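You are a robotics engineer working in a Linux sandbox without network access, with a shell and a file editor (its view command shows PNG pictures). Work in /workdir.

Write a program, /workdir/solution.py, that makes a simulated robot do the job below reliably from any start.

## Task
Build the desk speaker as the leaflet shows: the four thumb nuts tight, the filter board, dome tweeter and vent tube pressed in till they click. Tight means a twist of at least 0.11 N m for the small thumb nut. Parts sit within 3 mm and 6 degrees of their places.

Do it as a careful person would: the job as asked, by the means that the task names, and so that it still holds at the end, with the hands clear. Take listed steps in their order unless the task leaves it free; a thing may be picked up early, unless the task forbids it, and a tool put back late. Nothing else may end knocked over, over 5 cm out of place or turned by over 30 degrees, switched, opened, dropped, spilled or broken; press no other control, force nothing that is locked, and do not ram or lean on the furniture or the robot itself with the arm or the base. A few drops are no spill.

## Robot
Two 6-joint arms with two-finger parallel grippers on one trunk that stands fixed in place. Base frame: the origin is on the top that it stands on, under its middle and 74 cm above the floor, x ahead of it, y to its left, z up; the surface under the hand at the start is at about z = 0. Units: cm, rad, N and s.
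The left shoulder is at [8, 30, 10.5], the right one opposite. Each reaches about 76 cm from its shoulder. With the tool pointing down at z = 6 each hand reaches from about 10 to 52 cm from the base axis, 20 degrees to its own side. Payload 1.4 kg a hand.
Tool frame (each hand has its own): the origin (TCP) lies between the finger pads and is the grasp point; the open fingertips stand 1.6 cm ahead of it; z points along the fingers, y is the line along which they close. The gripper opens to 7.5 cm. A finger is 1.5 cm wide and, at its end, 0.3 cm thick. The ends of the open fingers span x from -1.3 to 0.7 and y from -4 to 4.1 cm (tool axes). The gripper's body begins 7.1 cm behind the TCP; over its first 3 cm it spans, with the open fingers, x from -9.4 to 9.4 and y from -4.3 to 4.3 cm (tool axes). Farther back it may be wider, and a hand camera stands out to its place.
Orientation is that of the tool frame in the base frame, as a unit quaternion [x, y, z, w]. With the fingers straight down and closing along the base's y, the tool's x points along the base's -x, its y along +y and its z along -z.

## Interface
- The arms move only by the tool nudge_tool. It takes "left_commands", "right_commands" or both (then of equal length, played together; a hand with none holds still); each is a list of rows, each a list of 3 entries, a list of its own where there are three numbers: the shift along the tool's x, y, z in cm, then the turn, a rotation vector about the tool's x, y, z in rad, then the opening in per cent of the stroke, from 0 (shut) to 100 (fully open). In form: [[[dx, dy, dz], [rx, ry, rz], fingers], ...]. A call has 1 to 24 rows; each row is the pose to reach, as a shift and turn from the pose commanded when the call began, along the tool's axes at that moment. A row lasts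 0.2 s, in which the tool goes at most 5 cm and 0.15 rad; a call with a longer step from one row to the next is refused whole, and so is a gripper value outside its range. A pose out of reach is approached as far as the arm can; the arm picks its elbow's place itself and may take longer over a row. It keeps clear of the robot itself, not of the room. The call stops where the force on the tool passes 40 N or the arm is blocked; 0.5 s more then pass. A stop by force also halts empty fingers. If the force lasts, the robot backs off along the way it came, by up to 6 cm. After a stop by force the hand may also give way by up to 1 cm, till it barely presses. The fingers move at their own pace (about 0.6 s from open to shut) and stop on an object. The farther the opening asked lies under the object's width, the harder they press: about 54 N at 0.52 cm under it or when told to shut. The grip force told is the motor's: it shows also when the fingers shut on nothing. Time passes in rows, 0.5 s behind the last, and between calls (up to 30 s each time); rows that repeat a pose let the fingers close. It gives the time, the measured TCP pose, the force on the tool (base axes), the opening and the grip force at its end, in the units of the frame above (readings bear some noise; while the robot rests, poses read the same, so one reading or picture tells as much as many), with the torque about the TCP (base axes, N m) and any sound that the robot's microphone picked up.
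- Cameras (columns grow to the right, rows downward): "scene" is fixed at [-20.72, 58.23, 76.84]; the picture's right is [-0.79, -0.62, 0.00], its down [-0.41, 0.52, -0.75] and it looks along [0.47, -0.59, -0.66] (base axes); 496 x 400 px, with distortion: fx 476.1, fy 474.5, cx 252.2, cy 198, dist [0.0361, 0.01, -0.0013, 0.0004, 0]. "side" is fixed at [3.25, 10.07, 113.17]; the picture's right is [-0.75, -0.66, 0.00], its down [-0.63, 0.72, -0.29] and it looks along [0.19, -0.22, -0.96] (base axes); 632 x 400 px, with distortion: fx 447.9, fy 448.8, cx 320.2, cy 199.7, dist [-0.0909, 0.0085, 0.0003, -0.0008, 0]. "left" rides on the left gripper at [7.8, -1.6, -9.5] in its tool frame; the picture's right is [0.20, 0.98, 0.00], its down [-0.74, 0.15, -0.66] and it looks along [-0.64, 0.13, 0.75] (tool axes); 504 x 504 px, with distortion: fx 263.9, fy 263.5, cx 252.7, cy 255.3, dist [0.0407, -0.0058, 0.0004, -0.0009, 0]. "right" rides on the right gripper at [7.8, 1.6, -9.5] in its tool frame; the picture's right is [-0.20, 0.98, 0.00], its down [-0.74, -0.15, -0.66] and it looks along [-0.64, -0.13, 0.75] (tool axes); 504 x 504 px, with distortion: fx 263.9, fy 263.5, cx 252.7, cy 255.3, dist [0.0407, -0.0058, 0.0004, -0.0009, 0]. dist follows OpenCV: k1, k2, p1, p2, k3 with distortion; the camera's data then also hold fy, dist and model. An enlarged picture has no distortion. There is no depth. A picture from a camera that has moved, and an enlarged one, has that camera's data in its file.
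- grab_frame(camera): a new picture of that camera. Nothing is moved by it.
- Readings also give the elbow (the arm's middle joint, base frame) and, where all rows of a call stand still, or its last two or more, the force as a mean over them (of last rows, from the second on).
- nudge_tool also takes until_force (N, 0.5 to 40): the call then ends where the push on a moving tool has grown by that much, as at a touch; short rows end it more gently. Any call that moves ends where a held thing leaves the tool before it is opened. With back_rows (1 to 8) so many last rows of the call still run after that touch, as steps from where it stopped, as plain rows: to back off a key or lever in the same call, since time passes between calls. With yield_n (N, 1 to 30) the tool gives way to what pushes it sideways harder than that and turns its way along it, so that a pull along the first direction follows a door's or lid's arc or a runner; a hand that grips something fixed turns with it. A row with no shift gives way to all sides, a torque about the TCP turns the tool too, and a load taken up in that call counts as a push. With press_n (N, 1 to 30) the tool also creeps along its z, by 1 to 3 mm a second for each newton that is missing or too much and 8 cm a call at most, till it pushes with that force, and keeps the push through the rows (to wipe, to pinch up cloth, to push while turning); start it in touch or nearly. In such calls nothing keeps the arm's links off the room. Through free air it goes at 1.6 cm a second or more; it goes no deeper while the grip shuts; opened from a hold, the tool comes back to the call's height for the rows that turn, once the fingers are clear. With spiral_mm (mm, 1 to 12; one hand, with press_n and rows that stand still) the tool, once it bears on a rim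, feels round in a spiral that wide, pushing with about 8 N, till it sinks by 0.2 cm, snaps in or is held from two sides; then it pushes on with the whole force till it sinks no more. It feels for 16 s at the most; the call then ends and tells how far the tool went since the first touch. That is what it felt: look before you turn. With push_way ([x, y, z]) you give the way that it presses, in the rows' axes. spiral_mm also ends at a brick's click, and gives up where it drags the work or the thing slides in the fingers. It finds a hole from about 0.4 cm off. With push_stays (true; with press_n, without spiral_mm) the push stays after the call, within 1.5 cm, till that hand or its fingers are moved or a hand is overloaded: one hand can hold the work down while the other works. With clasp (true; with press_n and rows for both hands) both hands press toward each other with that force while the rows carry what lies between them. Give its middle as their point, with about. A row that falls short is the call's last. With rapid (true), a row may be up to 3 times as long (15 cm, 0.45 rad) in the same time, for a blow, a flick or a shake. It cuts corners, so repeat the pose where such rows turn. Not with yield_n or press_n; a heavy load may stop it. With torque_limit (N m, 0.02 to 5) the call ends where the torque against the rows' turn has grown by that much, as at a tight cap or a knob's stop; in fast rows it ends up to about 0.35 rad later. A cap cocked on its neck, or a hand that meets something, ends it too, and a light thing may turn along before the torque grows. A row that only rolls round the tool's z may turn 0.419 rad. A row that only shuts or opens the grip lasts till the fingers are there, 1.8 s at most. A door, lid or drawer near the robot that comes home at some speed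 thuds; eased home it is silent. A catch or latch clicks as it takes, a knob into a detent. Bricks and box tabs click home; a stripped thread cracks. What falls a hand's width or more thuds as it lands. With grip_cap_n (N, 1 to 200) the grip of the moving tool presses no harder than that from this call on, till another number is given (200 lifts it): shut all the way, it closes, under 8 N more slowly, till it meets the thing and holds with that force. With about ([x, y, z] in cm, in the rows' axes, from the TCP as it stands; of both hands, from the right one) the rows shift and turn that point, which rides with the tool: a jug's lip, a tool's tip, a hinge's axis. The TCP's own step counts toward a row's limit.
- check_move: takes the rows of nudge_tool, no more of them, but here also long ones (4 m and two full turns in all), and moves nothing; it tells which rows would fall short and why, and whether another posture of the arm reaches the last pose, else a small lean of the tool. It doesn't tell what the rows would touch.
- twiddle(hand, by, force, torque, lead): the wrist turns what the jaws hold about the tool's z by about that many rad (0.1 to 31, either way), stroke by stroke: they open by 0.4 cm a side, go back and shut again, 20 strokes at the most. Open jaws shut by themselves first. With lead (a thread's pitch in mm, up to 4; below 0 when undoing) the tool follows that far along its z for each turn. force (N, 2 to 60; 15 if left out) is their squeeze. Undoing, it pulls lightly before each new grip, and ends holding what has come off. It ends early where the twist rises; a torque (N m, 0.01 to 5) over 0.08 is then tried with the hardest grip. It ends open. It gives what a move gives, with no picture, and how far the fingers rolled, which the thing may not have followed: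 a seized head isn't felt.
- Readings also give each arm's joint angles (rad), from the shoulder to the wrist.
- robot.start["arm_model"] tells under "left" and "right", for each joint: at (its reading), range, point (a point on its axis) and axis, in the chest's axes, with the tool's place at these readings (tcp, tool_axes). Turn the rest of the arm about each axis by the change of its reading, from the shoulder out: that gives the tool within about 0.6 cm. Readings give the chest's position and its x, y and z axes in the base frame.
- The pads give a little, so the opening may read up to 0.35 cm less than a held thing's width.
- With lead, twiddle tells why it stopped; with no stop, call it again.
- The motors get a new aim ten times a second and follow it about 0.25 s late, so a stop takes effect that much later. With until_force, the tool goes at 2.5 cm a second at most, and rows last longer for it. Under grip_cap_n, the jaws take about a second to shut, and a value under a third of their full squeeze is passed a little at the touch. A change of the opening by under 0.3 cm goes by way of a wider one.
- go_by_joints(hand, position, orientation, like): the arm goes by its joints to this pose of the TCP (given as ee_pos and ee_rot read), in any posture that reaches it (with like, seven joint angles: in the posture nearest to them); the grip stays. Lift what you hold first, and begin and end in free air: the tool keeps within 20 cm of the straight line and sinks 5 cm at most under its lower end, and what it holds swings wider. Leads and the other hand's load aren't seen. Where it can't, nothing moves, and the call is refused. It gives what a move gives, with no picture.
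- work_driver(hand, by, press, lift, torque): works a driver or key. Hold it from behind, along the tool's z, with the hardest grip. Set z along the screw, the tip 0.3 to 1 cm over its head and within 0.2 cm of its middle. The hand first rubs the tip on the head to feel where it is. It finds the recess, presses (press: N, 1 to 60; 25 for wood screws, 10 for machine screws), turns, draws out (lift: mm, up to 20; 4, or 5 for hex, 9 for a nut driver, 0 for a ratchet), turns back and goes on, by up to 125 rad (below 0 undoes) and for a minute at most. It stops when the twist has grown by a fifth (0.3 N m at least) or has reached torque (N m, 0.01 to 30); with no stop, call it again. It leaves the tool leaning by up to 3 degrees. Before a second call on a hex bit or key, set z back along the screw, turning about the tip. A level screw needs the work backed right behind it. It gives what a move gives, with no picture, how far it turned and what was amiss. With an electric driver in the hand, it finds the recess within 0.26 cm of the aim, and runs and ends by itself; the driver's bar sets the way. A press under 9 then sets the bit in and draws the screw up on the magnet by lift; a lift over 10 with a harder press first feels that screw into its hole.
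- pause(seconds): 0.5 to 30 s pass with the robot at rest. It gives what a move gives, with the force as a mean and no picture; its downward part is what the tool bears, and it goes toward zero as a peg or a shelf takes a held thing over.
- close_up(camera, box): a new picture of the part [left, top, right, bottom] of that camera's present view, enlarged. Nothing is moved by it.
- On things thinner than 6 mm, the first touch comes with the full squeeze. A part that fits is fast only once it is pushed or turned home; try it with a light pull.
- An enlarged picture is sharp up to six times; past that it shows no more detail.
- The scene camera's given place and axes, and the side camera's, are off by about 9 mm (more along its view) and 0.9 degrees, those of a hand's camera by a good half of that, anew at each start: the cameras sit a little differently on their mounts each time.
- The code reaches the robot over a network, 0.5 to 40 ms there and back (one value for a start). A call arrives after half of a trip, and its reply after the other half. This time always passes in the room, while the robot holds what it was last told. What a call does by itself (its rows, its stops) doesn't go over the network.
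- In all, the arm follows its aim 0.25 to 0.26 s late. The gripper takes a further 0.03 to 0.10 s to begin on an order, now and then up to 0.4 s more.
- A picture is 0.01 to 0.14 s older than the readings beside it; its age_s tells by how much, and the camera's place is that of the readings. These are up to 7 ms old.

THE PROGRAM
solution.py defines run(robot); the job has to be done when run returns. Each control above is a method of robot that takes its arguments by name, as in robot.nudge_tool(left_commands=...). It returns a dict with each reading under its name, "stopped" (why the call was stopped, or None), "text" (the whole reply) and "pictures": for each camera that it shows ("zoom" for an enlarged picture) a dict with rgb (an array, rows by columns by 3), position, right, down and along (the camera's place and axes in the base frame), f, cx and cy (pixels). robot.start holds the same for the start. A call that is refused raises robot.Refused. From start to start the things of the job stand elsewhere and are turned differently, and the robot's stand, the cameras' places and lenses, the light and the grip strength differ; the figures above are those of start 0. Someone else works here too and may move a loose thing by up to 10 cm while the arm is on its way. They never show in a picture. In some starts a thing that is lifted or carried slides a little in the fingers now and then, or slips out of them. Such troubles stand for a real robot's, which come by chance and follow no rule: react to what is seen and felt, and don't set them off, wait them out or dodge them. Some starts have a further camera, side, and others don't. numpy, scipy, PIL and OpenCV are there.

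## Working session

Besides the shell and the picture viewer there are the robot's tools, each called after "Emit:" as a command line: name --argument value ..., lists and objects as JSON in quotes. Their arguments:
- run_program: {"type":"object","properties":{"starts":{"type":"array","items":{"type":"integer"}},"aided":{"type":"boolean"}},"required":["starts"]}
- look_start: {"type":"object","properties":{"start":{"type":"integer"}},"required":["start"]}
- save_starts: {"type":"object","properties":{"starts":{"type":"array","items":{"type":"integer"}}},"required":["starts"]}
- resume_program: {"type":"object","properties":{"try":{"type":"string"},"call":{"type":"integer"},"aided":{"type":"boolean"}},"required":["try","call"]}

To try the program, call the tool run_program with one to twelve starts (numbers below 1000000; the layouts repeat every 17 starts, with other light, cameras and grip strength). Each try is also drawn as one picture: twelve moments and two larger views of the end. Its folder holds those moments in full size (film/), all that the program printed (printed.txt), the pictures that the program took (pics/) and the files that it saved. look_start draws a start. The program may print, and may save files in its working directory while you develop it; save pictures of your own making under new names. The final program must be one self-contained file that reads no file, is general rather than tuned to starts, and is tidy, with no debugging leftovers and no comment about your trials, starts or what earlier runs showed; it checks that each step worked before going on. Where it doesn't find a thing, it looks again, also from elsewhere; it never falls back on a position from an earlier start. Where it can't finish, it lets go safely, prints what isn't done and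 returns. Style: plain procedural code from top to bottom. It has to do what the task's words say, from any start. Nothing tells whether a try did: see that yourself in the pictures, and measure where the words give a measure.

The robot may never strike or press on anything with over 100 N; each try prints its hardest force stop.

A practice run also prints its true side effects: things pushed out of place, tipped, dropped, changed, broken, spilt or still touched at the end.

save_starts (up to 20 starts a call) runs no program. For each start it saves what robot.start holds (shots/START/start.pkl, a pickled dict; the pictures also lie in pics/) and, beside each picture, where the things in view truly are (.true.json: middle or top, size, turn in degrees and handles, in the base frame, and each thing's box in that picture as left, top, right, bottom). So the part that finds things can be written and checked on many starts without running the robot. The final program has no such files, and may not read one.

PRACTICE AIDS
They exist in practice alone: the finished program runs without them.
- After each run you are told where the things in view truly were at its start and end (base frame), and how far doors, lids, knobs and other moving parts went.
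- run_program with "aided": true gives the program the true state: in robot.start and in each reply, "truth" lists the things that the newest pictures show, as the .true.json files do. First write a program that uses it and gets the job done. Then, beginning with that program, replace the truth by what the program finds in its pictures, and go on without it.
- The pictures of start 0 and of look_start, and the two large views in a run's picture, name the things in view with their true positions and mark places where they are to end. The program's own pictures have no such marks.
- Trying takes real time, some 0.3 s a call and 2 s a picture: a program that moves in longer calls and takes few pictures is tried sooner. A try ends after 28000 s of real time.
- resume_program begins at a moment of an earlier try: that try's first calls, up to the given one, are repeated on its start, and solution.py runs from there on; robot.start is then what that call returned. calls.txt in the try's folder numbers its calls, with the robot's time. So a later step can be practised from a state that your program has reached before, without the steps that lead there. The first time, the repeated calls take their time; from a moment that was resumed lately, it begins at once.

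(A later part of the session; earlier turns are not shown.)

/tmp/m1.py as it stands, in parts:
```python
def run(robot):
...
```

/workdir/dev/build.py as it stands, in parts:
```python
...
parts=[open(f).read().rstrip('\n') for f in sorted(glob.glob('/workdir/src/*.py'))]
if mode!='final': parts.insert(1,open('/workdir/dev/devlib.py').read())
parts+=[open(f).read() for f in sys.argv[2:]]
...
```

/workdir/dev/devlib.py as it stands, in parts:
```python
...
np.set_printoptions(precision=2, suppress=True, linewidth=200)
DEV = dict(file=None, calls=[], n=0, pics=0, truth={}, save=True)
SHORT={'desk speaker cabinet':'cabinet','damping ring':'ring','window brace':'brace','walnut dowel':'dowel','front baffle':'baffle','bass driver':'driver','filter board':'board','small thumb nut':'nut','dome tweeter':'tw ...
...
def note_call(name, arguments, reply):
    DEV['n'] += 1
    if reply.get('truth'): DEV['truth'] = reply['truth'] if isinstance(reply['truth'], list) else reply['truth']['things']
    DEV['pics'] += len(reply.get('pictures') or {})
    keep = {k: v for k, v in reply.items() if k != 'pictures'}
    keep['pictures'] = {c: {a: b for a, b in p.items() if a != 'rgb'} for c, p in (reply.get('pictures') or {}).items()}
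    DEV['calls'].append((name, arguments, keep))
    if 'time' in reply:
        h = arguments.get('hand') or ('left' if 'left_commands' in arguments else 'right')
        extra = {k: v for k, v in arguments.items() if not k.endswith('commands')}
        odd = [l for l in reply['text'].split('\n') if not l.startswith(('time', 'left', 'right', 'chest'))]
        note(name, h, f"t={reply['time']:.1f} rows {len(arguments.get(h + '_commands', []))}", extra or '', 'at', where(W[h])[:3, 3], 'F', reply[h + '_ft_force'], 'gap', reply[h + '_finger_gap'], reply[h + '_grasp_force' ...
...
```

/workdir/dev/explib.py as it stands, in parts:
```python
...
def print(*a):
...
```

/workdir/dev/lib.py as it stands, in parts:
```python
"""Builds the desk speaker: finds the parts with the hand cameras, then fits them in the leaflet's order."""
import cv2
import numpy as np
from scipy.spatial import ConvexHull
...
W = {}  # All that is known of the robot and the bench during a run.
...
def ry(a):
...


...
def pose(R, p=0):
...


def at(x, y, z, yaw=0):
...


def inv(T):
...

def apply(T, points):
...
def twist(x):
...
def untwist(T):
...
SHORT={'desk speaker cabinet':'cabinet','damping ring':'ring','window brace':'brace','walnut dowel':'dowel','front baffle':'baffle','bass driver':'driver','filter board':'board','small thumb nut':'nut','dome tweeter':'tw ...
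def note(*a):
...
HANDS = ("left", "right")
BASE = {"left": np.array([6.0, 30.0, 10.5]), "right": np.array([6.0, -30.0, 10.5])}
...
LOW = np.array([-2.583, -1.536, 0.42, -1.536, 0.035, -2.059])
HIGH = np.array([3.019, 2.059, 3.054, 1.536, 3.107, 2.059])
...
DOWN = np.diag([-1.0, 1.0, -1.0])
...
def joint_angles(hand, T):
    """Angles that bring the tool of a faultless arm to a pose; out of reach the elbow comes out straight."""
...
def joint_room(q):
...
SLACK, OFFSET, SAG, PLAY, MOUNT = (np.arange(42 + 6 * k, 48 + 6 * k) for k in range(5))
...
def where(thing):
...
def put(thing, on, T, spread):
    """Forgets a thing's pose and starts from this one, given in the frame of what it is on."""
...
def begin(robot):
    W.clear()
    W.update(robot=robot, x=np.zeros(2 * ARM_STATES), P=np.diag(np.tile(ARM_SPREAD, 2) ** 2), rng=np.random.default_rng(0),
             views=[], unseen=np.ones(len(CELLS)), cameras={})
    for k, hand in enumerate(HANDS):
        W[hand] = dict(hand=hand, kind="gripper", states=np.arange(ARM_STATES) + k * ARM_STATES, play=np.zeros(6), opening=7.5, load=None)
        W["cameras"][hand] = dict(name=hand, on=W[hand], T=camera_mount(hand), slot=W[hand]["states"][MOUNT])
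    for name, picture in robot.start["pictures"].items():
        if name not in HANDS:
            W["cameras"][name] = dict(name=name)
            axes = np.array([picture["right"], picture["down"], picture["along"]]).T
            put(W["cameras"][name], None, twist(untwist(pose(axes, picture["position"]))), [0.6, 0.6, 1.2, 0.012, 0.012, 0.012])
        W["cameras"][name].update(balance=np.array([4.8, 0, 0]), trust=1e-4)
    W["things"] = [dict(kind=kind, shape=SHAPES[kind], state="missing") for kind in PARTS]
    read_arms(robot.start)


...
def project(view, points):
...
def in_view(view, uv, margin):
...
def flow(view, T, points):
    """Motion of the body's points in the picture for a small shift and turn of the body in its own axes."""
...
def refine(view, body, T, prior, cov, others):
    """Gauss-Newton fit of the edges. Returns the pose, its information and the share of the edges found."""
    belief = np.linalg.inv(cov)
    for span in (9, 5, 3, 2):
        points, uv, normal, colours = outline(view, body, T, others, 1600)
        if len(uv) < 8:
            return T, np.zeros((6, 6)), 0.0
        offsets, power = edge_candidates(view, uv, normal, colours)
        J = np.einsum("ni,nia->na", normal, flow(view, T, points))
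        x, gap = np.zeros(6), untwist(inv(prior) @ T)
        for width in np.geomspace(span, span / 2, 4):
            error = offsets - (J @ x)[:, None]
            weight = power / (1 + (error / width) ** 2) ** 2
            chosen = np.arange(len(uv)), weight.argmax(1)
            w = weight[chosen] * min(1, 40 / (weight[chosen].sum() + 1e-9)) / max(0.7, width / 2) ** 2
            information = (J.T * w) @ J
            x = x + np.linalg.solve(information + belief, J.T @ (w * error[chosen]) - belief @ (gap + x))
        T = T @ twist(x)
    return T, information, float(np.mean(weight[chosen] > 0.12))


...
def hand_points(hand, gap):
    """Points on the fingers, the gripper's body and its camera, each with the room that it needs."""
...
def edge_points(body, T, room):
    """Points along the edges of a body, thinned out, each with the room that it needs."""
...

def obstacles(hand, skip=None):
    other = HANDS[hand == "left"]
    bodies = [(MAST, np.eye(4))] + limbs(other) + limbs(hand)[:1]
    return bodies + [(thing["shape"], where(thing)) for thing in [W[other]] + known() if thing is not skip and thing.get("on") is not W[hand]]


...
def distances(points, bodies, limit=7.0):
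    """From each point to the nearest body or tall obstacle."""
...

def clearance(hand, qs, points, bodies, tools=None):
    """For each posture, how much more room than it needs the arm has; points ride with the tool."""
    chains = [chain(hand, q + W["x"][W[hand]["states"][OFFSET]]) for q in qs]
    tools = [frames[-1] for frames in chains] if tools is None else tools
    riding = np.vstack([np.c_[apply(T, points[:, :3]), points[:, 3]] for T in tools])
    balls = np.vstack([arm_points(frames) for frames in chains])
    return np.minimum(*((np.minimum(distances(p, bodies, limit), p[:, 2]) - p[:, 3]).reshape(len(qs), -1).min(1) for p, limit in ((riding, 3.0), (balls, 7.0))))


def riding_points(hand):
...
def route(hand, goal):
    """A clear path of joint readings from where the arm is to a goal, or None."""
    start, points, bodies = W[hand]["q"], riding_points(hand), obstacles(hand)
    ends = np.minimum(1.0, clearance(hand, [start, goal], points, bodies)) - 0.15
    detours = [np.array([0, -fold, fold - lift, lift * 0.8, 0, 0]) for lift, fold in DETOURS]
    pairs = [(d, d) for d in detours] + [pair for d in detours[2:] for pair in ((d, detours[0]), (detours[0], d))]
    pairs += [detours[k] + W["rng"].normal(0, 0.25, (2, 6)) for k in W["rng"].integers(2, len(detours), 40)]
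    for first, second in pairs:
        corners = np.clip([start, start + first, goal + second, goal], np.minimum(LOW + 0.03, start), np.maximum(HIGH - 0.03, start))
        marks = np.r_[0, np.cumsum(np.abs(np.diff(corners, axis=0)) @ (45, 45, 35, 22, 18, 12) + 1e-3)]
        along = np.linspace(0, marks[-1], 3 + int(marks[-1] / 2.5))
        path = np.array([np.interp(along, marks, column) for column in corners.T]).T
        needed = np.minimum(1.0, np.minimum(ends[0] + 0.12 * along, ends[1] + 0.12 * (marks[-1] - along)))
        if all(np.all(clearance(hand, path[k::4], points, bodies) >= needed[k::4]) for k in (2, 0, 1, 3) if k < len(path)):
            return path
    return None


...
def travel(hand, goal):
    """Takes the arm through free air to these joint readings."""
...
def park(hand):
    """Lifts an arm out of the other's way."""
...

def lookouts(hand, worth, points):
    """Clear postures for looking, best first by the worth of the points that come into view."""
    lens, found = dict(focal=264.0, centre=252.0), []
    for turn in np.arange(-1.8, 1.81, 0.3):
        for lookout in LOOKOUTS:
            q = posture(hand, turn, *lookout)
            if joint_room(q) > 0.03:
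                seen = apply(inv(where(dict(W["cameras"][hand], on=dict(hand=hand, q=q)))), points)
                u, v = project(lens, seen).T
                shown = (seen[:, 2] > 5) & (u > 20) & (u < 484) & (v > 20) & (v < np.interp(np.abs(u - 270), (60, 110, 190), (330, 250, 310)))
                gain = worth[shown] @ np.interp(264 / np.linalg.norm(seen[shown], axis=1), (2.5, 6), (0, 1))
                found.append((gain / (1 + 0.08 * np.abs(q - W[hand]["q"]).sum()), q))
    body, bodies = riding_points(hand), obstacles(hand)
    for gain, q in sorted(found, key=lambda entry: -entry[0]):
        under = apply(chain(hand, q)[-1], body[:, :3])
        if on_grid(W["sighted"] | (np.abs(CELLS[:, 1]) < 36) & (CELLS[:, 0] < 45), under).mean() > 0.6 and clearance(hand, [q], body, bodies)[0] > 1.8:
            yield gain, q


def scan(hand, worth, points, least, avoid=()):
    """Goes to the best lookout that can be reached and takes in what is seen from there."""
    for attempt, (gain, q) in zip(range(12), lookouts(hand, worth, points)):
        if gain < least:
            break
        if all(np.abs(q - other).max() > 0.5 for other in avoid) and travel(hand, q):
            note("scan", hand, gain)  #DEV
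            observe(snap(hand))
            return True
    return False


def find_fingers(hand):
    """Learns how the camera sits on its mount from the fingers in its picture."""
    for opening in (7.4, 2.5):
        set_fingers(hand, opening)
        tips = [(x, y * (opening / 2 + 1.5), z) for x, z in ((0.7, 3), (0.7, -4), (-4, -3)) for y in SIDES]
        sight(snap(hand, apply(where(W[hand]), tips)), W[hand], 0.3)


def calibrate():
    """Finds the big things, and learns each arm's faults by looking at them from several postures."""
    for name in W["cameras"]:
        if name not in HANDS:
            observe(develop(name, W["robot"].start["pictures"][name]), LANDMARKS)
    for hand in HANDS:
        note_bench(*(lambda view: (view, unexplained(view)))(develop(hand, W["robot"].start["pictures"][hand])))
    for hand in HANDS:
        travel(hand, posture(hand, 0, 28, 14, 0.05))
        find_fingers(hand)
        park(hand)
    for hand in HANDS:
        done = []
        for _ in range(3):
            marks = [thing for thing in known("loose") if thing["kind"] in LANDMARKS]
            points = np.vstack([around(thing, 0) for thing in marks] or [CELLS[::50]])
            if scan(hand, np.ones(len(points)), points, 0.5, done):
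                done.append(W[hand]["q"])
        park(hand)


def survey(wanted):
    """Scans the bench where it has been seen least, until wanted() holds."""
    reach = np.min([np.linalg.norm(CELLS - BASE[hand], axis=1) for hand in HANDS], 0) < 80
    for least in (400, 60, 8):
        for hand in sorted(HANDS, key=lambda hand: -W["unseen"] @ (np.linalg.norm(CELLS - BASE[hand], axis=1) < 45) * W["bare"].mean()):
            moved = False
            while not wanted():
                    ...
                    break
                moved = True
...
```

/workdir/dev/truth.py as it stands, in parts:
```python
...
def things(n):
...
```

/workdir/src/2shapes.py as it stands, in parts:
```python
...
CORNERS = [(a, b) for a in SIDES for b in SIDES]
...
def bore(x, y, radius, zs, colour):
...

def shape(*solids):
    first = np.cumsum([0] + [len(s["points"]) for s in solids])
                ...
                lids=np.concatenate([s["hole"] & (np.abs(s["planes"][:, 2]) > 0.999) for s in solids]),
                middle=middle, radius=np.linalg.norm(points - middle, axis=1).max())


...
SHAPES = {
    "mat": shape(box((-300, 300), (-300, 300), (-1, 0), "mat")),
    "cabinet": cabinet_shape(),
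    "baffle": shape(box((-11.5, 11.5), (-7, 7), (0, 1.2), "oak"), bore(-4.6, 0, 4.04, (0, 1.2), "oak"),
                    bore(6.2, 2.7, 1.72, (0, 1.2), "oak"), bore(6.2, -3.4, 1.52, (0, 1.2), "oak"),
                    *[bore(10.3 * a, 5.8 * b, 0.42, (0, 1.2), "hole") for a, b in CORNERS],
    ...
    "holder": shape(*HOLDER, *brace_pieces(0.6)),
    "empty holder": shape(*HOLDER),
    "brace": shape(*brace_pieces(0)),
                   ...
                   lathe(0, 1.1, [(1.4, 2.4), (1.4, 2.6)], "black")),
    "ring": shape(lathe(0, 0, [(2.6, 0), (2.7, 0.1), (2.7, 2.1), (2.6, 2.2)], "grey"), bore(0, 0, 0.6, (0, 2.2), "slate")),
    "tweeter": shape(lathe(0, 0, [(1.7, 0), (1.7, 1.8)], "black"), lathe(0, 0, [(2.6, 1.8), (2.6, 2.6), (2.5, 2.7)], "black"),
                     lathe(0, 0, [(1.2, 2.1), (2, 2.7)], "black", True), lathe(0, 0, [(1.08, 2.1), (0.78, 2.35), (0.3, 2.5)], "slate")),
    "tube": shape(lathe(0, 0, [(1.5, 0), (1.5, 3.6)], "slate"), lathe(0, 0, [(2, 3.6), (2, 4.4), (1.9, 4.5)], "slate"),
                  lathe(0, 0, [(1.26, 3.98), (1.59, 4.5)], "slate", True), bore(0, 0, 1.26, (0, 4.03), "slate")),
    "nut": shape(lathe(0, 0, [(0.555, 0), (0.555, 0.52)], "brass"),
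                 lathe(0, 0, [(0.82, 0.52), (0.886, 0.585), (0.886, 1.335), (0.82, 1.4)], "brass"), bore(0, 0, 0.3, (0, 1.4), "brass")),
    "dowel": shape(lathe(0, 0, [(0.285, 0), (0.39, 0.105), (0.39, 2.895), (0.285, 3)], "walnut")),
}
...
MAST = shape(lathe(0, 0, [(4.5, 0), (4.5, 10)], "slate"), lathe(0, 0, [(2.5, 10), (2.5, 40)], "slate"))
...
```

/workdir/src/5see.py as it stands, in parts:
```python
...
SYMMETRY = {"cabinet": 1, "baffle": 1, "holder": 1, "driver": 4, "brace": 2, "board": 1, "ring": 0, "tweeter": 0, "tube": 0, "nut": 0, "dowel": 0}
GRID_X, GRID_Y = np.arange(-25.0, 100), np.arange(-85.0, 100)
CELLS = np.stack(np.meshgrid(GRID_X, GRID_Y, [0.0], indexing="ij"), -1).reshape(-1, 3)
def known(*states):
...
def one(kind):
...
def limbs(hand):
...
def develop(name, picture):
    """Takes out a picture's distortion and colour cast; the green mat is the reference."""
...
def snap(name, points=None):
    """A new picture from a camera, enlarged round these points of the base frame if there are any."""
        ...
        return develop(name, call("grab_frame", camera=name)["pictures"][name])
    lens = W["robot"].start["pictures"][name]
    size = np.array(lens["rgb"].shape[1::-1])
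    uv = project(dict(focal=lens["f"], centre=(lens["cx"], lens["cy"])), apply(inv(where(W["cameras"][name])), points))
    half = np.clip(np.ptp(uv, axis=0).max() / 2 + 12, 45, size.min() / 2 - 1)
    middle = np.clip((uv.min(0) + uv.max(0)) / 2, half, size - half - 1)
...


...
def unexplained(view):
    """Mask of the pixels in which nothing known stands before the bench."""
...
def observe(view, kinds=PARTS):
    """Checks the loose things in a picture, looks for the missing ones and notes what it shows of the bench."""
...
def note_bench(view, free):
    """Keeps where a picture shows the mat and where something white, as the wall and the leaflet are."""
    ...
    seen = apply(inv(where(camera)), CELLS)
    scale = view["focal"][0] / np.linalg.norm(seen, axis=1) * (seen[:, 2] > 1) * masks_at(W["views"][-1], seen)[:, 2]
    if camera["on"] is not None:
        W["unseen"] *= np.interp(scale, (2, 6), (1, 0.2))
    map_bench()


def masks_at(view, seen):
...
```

```bash
cd /workdir
python3 - <<'EOF'
s=open('/workdir/dev/devlib.py').read()
s=s.replace("DEV = dict(file=None, calls=[], n=0, pics=0, truth={}, save=True)","DEV = dict(file=None, calls=[], n=0, pics=0, truth={}, save=True, t0=time.time(), cpu0=time.process_time(), max_calls=900, max_pics=330, max_cpu=900)\nclass Budget(BaseException): pass")
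s=s.replace("    DEV['n'] += 1\n","    DEV['n'] += 1\n    if DEV['n'] > DEV['max_calls'] or DEV['pics'] > DEV['max_pics'] or time.process_time() - DEV['cpu0'] > DEV['max_cpu']: raise Budget()\n")
open('/workdir/dev/devlib.py','w').write(s)
EOF
grep -E "FOUND|lost|scan|^\[[0-9]+\] end" runs/007_start9/log.txt | head -70 | cut -c1-150; echo; grep -E "FOUND|lost|scan" runs/007_start13/log.txt | head -70 | cut -c1-150; grep "end " runs/007_start0/log.txt runs/007_start4/log.txt runs/007_start9/log.txt | cut -c1-150
```

```text
[0] FOUND cabinet [18.63 19.2   0.  ] yaw -129 
[0] FOUND baffle [67.03 21.45  0.92] yaw -34 
[0] FOUND driver [34.71 34.52  0.  ] yaw 76 
[11] scan left 12.736426003963498
[13] scan left 12.033417787902149
[14] FOUND tweeter [57.82 39.75 -0.  ] yaw 3 err [-0.88 -0.05 -0.05] tilt 0
[15] scan left 11.738628019553042
[19] scan right 11.595742019924495
[20] FOUND tube [42.37 -0.24 -0.  ] yaw -2 err [-0.13 -0.14 -0.05] tilt 0
[20] FOUND board [34.04 10.84 -0.  ] yaw -48 err [-0.16 -0.26 -0.  ] tilt 0
[21] scan right 11.10207847156729
[22] FOUND nut [35.34 -7.51 -0.  ] yaw 2 err [ 0.04 -0.21 -0.  ] tilt 0
[22] FOUND dowel [29.22 -5.91  0.  ] yaw -4 err [ 0.12 -0.21  0.  ] tilt 0
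[23] scan right 9.27439029015216
[24] FOUND holder [17.05 -3.88  0.01] yaw -135 
[24] FOUND nut [ 27.75 -15.3    0.  ] yaw 2 err [-0.25 -0.    0.  ] tilt 0
[25] scan right 783.7584382037562
[26] FOUND dowel [ 6.11 -3.53 -0.  ] yaw 8 err [-0.39 -0.13 -0.  ] tilt 0
[27] scan right 802.7941393568434
[28] FOUND ring [  2.11 -16.18   0.  ] yaw 6 err [-0.29 -0.08  0.  ] tilt 0
[28] FOUND dowel [ 14.89 -14.97   0.  ] yaw -9 err [-0.31 -0.07  0.  ] tilt 0
[28] FOUND dowel [26.33 13.11 -0.  ] yaw -4 err [-0.27 -0.09 -0.  ] tilt 0
[28] scan right 721.8126262390879
[30] scan right 701.6303692199199
[32] scan right 766.8041007759092
[33] scan right 751.9794417945727
[34] scan right 748.0459670264504
[35] scan right 745.6958870236087
[36] scan right 741.1914227342332
[37] scan right 755.629439794973
[38] scan right 755.2429501833594
[39] scan right 754.9962429095219
[40] scan right 760.9864919733126
[41] scan right 760.816420594742
[42] scan right 756.7952472870934
[43] scan right 756.5141847043406
[44] scan right 756.0738869148023
[45] scan right 756.828875571017
[46] scan right 752.3294530087364
[47] scan right 750.8527927481691
[49] scan right 742.5832724189008
[50] scan right 739.5839060009001
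[51] scan right 739.6723833154373
[52] scan right 739.7821307935787
[53] scan right 739.8419276896383
[54] scan right 740.0588379195995
[55] scan right 740.0836660307222
[56] scan right 740.0913858513792
[57] scan right 740.1121731624137
[58] scan right 740.1207607364585
[59] scan right 743.6610553534335
[60] scan right 739.9064547266443
[61] scan right 736.9563266799917
[62] scan right 735.9411161529999
[63] scan right 733.6457832095928
[64] scan right 737.1216079191001
[65] scan right 733.1046039247664
[66] scan right 730.694401457143
[68] scan right 733.7158233467309
[69] scan right 730.8087433257823
[70] scan right 730.9189089727147
[71] scan right 731.0656303018952
[72] scan right 730.4935777531372
[73] scan right 730.6665157905022
[74] scan right 730.8552544896261
[75] scan right 730.98006783902
[76] scan right 732.0943996794358
[77] scan right 732.1905238021211
[78] scan right 736.0091502123624
[79] scan right 732.301049019586

[0] FOUND cabinet [ 48.42 -10.83   0.  ] yaw 1 
[0] FOUND baffle [ 75.75 -16.47   0.97] yaw -180 
[0] FOUND holder [25.74 -3.55 -0.  ] yaw -180 
[0] FOUND driver [56.97 16.46  0.  ] yaw -4 
[12] scan left 18.94110252307736
[13] FOUND nut [31.27 -7.02  0.  ] yaw -1 err [0.17 0.49 0.  ] tilt 0
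[13] FOUND nut [30.68  3.51  0.  ] yaw -3 err [0.18 0.41 0.  ] tilt 0
[14] scan left 20.707814968078864
[15] FOUND tube [ 20.63 -19.19  -0.  ] yaw 5 err [ 0.33 -0.09 -0.05] tilt 0
[15] FOUND board [ 27.29 -20.02  -0.  ] yaw 177 err [ 0.39  0.08 -0.  ] tilt 0
[15] FOUND dowel [27.17 13.8  -0.  ] yaw 1 err [ 0.47  0.1  -0.  ] tilt 0
[16] scan left 15.224226676249959
[19] scan right 18.4374214198995
[21] scan right 16.74721557530231
[22] FOUND tweeter [70.54 -5.63 -0.  ] yaw -14 err [ 0.14 -0.03 -0.05] tilt 0
[22] FOUND dowel [ 35.26 -23.6   -0.  ] yaw 9 err [ 0.16  0.   -0.  ] tilt 0
[23] scan right 15.33378724303094
[26] scan right 880.2839778156131
[27] FOUND nut [10.9  8.7 -0. ] yaw 5 err [ 0.1 -0.1 -0. ] tilt 0
[28] scan right 731.7718507101067
[29] FOUND ring [  6.49 -10.25   0.  ] yaw 4 err [-0.01 -0.05  0.  ] tilt 0
[29] scan right 619.820579755723
[31] scan right 583.0864652006663
[32] scan right 567.8415364704344
[33] scan right 561.6314600250313
[34] scan right 561.1064808073744
[35] scan right 560.9941344659723
[36] scan right 560.9624968426591
[37] scan right 560.9404869849401
[38] scan right 560.9133533465297
[39] scan right 560.8848312169215
[40] scan right 560.7971492999071
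[41] scan right 552.4095042394825
[42] scan right 555.1827022285889
[44] scan right 554.8339545313869
[45] scan right 566.9600227425801
[46] scan right 566.5233549553483
[47] scan right 561.928239734826
[48] scan right 565.4906735986875
[49] scan right 552.1043519776241
[51] scan right 499.4789918548297
[53] scan right 490.38703713628564
[54] scan right 496.29341315908516
[55] scan right 496.22289221047356
[56] scan right 496.20794128799656
[57] scan right 496.1974141353611
[58] scan right 496.1985772277616
[59] scan right 496.2007162957815
[60] scan right 496.19901021908726
[61] scan right 496.20017974061074
[62] scan right 499.9418601521561
[63] scan right 499.942058453351
[64] scan right 499.93732550962494
[65] scan right 504.91931346817984
[66] scan right 504.9129166849001
[67] scan right 504.90681770923686
[68] scan right 504.9015359698908
[69] scan right 499.90593129938685
[70] scan right 499.90009119024415
[71] scan right 499.8956521237825
[72] scan right 499.88855503583613
[73] scan right 494.8909091685117
[74] scan right 494.8852036099709
[75] scan right 494.88132508206445
[76] scan right 494.873009112865
[77] scan right 494.8646976820985
[78] scan right 494.85807091415825
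[79] scan right 494.85186363420473
[80] scan right 494.8441501164916
[81] scan right 494.8374851449747
runs/007_start0/log.txt:[30] end cabinet loose [ 18.61 -12.96  -0.04] err [-0.28 -0.15 -0.04] tilt 0
runs/007_start0/log.txt:[30] end baffle loose [28.66 31.5   0.18] err [-0.21 -0.1  -0.42] tilt 3
runs/007_start0/log.txt:[30] end holder loose [ 34.73 -25.71   0.02] 
runs/007_start0/log.txt:[30] end driver loose [24.83  7.23  0.09] err [-0.17 -0.16  0.09] tilt 0
runs/007_start0/log.txt:[30] end brace loose [ 34.71 -25.65   0.63] err [-0.28 -0.16 -0.02] tilt 0
runs/007_start0/log.txt:[30] end ring loose [ 53.81 -47.52   0.  ] err [-0.29 -0.22  0.  ] tilt 0
runs/007_start0/log.txt:[30] end tweeter loose [45.59 -0.76 -0.  ] err [-0.41 -0.16 -0.05] tilt 0
runs/007_start0/log.txt:[30] end tube loose [46.96 -8.72 -0.  ] err [-0.34 -0.12 -0.05] tilt 0
runs/007_start0/log.txt:[30] end board loose [ 45.87 -18.59  -0.02] err [-0.23 -0.19 -0.02] tilt 0
runs/007_start0/log.txt:[30] end nut loose [ 50.55 -34.42   0.  ] err [-0.25 -0.22  0.  ] tilt 0
runs/007_start0/log.txt:[30] end nut loose [ 47.19 -44.39   0.  ] err [-0.31 -0.19  0.  ] tilt 0
runs/007_start0/log.txt:[30] end nut loose [29.44 -4.56 -0.03] err [-0.36 -0.16 -0.03] tilt 0
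runs/007_start0/log.txt:[30] end nut loose [ 18.91 -39.69  -0.  ] err [-0.39 -0.19 -0.  ] tilt 0
runs/007_start0/log.txt:[30] end dowel loose [ 26.02 -33.81  -0.  ] err [-0.28 -0.21 -0.  ] tilt 0
runs/007_start0/log.txt:[30] end dowel loose [ 43.02 -36.36  -0.  ] err [-0.38 -0.16 -0.  ] tilt 0
runs/007_start0/log.txt:[30] end dowel loose [ 52.6  -24.84  -0.  ] err [-0.1  -0.24 -0.  ] tilt 0
runs/007_start0/log.txt:[30] end dowel loose [52.91 30.82  0.  ] err [ 0.21 55.42  0.  ] tilt 0
runs/007_start4/log.txt:[36] end cabinet loose [32.59 24.62 -0.02] err [-1.11  0.42 -0.02] tilt 0
runs/007_start4/log.txt:[36] end baffle loose [52.34 60.11  1.  ] err [-1.05  0.45 -0.21] tilt 5
runs/007_start4/log.txt:[36] end holder loose [33.88  4.89  0.03] 
runs/007_start4/log.txt:[36] end driver loose [24.51 47.18  0.02] err [-1.    0.48  0.02] tilt 0
runs/007_start4/log.txt:[36] end brace loose [33.88  4.96  0.62] err [-1.12  0.43 -0.03] tilt 0
runs/007_start4/log.txt:[36] end ring loose [ 52.7  -15.24  -0.01] err [-1.2   0.46 -0.01] tilt 0
runs/007_start4/log.txt:[36] end tweeter loose [12.54 47.03 -0.  ] err [-1.06  0.33 -0.05] tilt 0
runs/007_start4/log.txt:[36] end tube loose [25.15  9.08  0.02] err [-1.15  0.38 -0.03] tilt 0
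runs/007_start4/log.txt:[36] end board loose [18.24 18.86 -0.01] err [-1.06  0.36 -0.01] tilt 0
runs/007_start4/log.txt:[36] end nut loose [45.73  8.51 -0.  ] err [-1.17  0.41 -0.  ] tilt 0
runs/007_start4/log.txt:[36] end nut loose [ 26.35 -21.6    0.  ] err [-1.15  0.4   0.  ] tilt 0
runs/007_start4/log.txt:[36] end nut loose [22.46  2.65 -0.02] err [-1.14  0.45 -0.02] tilt 0
runs/007_start4/log.txt:[36] end nut loose [19.66 11.56  0.  ] err [-1.04  0.46  0.  ] tilt 0
runs/007_start4/log.txt:[36] end dowel loose [46.24 -4.69 -0.02] err [-1.06  0.41 -0.02] tilt 0
runs/007_start4/log.txt:[36] end dowel loose [40.03 -9.48 -0.  ] err [-1.17  0.42 -0.  ] tilt 0
runs/007_start4/log.txt:[36] end dowel loose [ 37.46 -16.32  -0.01] err [-1.14  0.38 -0.01] tilt 0
runs/007_start4/log.txt:[36] end dowel loose [42.28 32.89 -0.  ] err [-1.12  0.39 -0.  ] tilt 0
runs/007_start9/log.txt:[3848] end cabinet loose [19.89 19.59  0.04] err [ 0.88 -0.82  0.04] tilt 0
runs/007_start9/log.txt:[3848] end baffle loose [68.69 20.25  1.02] err [ 1.58 -2.57 -0.18] tilt 0
runs/007_start9/log.txt:[3848] end holder loose [17.13 -4.67  0.06] 
runs/007_start9/log.txt:[3848] end driver loose [36.56 33.53  0.39] err [ 1.69 -1.36  0.39] tilt 0
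runs/007_start9/log.txt:[3848] end brace loose [17.28 -4.98  1.21] err [-0.03 -1.09  0.56] tilt 0
runs/007_start9/log.txt:[3848] end ring loose [  1.71 -16.26  -0.  ] err [-0.69 -0.16 -0.  ] tilt 0
runs/007_start9/log.txt:[3848] end tweeter loose [61.13 37.86 -0.16] err [ 2.42 -1.94 -0.22] tilt 0
runs/007_start9/log.txt:[3848] end tube loose [42.28 -2.14  0.24] err [-0.25 -2.01  0.19] tilt 0
runs/007_start9/log.txt:[3848] end board loose [34.77  9.67 -0.07] err [ 0.56 -1.42 -0.07] tilt 0
runs/007_start9/log.txt:[3848] end nut loose [34.87 -8.86 -0.  ] err [-0.43 -1.56 -0.  ] tilt 0
runs/007_start9/log.txt:[3848] end nut loose [ 27.19 -16.48   0.  ] err [-0.81 -1.18  0.  ] tilt 0
runs/007_start9/log.txt:[3848] end nut loose [ 17.48 -26.83  -0.  ] err [-0.52 -0.83 -0.  ] tilt 0
runs/007_start9/log.txt:[3848] end nut loose [ 19.14 -22.63  -0.  ] err [-0.36 -0.93 -0.  ] tilt 0
runs/007_start9/log.txt:[3848] end dowel loose [28.9  -6.97 -0.15] err [-0.19 -1.25 -0.15] tilt 0
runs/007_start9/log.txt:[3848] end dowel loose [ 6.29 -3.66 -0.09] err [-0.2  -0.24 -0.09] tilt 0
runs/007_start9/log.txt:[3848] end dowel loose [ 14.58 -15.76  -0.  ] err [-0.62 -0.86 -0.  ] tilt 0
runs/007_start9/log.txt:[3848] end dowel loose [27.35 12.36 -0.28] err [ 0.76 -0.86 -0.28] tilt 0
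```

```bash
cd /workdir; for s in 9 13; do cd runs/007_start$s; head -600 log.txt > log_head.txt; rm log.txt calls.pkl 2>/dev/null; ls pics | sort -n | awk -F_ '$1+0>40' | (cd pics; xargs rm -f); cd ../..; done; du -sh runs/007*; ls runs/007_start0 runs/007_start0/pics | head -50; python3 dev/mont.py dev/v/a.png 3 1 runs/007_start0/pics/009_right.png runs/007_start0/pics/008_right.png runs/007_start0/pics/005_left.png runs/007_start0/f003.jpg runs/007_start0/f004.jpg runs/007_start0/f001.jpg
```

```text
9.1M	runs/007_start0
12M	runs/007_start13
9.9M	runs/007_start4
11M	runs/007_start9
runs/007_start0:
calls.pkl
calls.txt
f001.jpg
f002.jpg
f003.jpg
f004.jpg
film
film.png
log.txt
map.png
pics
printed.txt
solution.py

runs/007_start0/pics:
000_left.json
000_left.png
000_right.json
000_right.png
000_scene.json
000_scene.png
000_side.json
000_side.png
003_zoom.json
003_zoom.png
006_zoom.json
006_zoom.png
011_zoom.json
011_zoom.png
013_zoom.json
013_zoom.png
017_left.json
017_left.png
019_left.json
019_left.png
022_left.json
022_left.png
027_right.json
027_right.png
030_right.json
030_right.png
032_right.json
032_right.png
037_right.json
037_right.png[ WARN:0@0.008] global loadsave.cpp:275 findDecoder imread_('runs/007_start0/pics/009_right.png'): can't open/read file: check file path/integrity
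[ WARN:0@0.008] global loadsave.cpp:275 findDecoder imread_('runs/007_start0/pics/008_right.png'): can't open/read file: check file path/integrity
[ WARN:0@0.008] global loadsave.cpp:275 findDecoder imread_('runs/007_start0/pics/005_left.png'): can't open/read file: check file path/integrity
Traceback (most recent call last):
  File "/workdir/dev/mont.py", line 17, in <module>
    mont(sys.argv[4:],sys.argv[1],int(sys.argv[2]),float(sys.argv[3]))
    ~~~~^^^^^^^^^^^^^^^^^^^^^^^^^^^^^^^^^^^^^^^^^^^^^^^^^^^^^^^^^^^^^^
  File "/workdir/dev/mont.py", line 4, in mont
    ims=[cv2.resize(i,None,fx=scale,fy=scale,interpolation=cv2.INTER_AREA if scale<1 else cv2.INTER_CUBIC) for i in ims]
         ~~~~~~~~~~^^^^^^^^^^^^^^^^^^^^^^^^^^^^^^^^^^^^^^^^^^^^^^^^^^^^^^^^^^^^^^^^^^^^^^^^^^^^^^^^^^^^^^^
cv2.error: OpenCV(4.12.0) /io/opencv/modules/imgproc/src/resize.cpp:4208: error: (-215:Assertion failed) !ssize.empty() in function 'resize'
```

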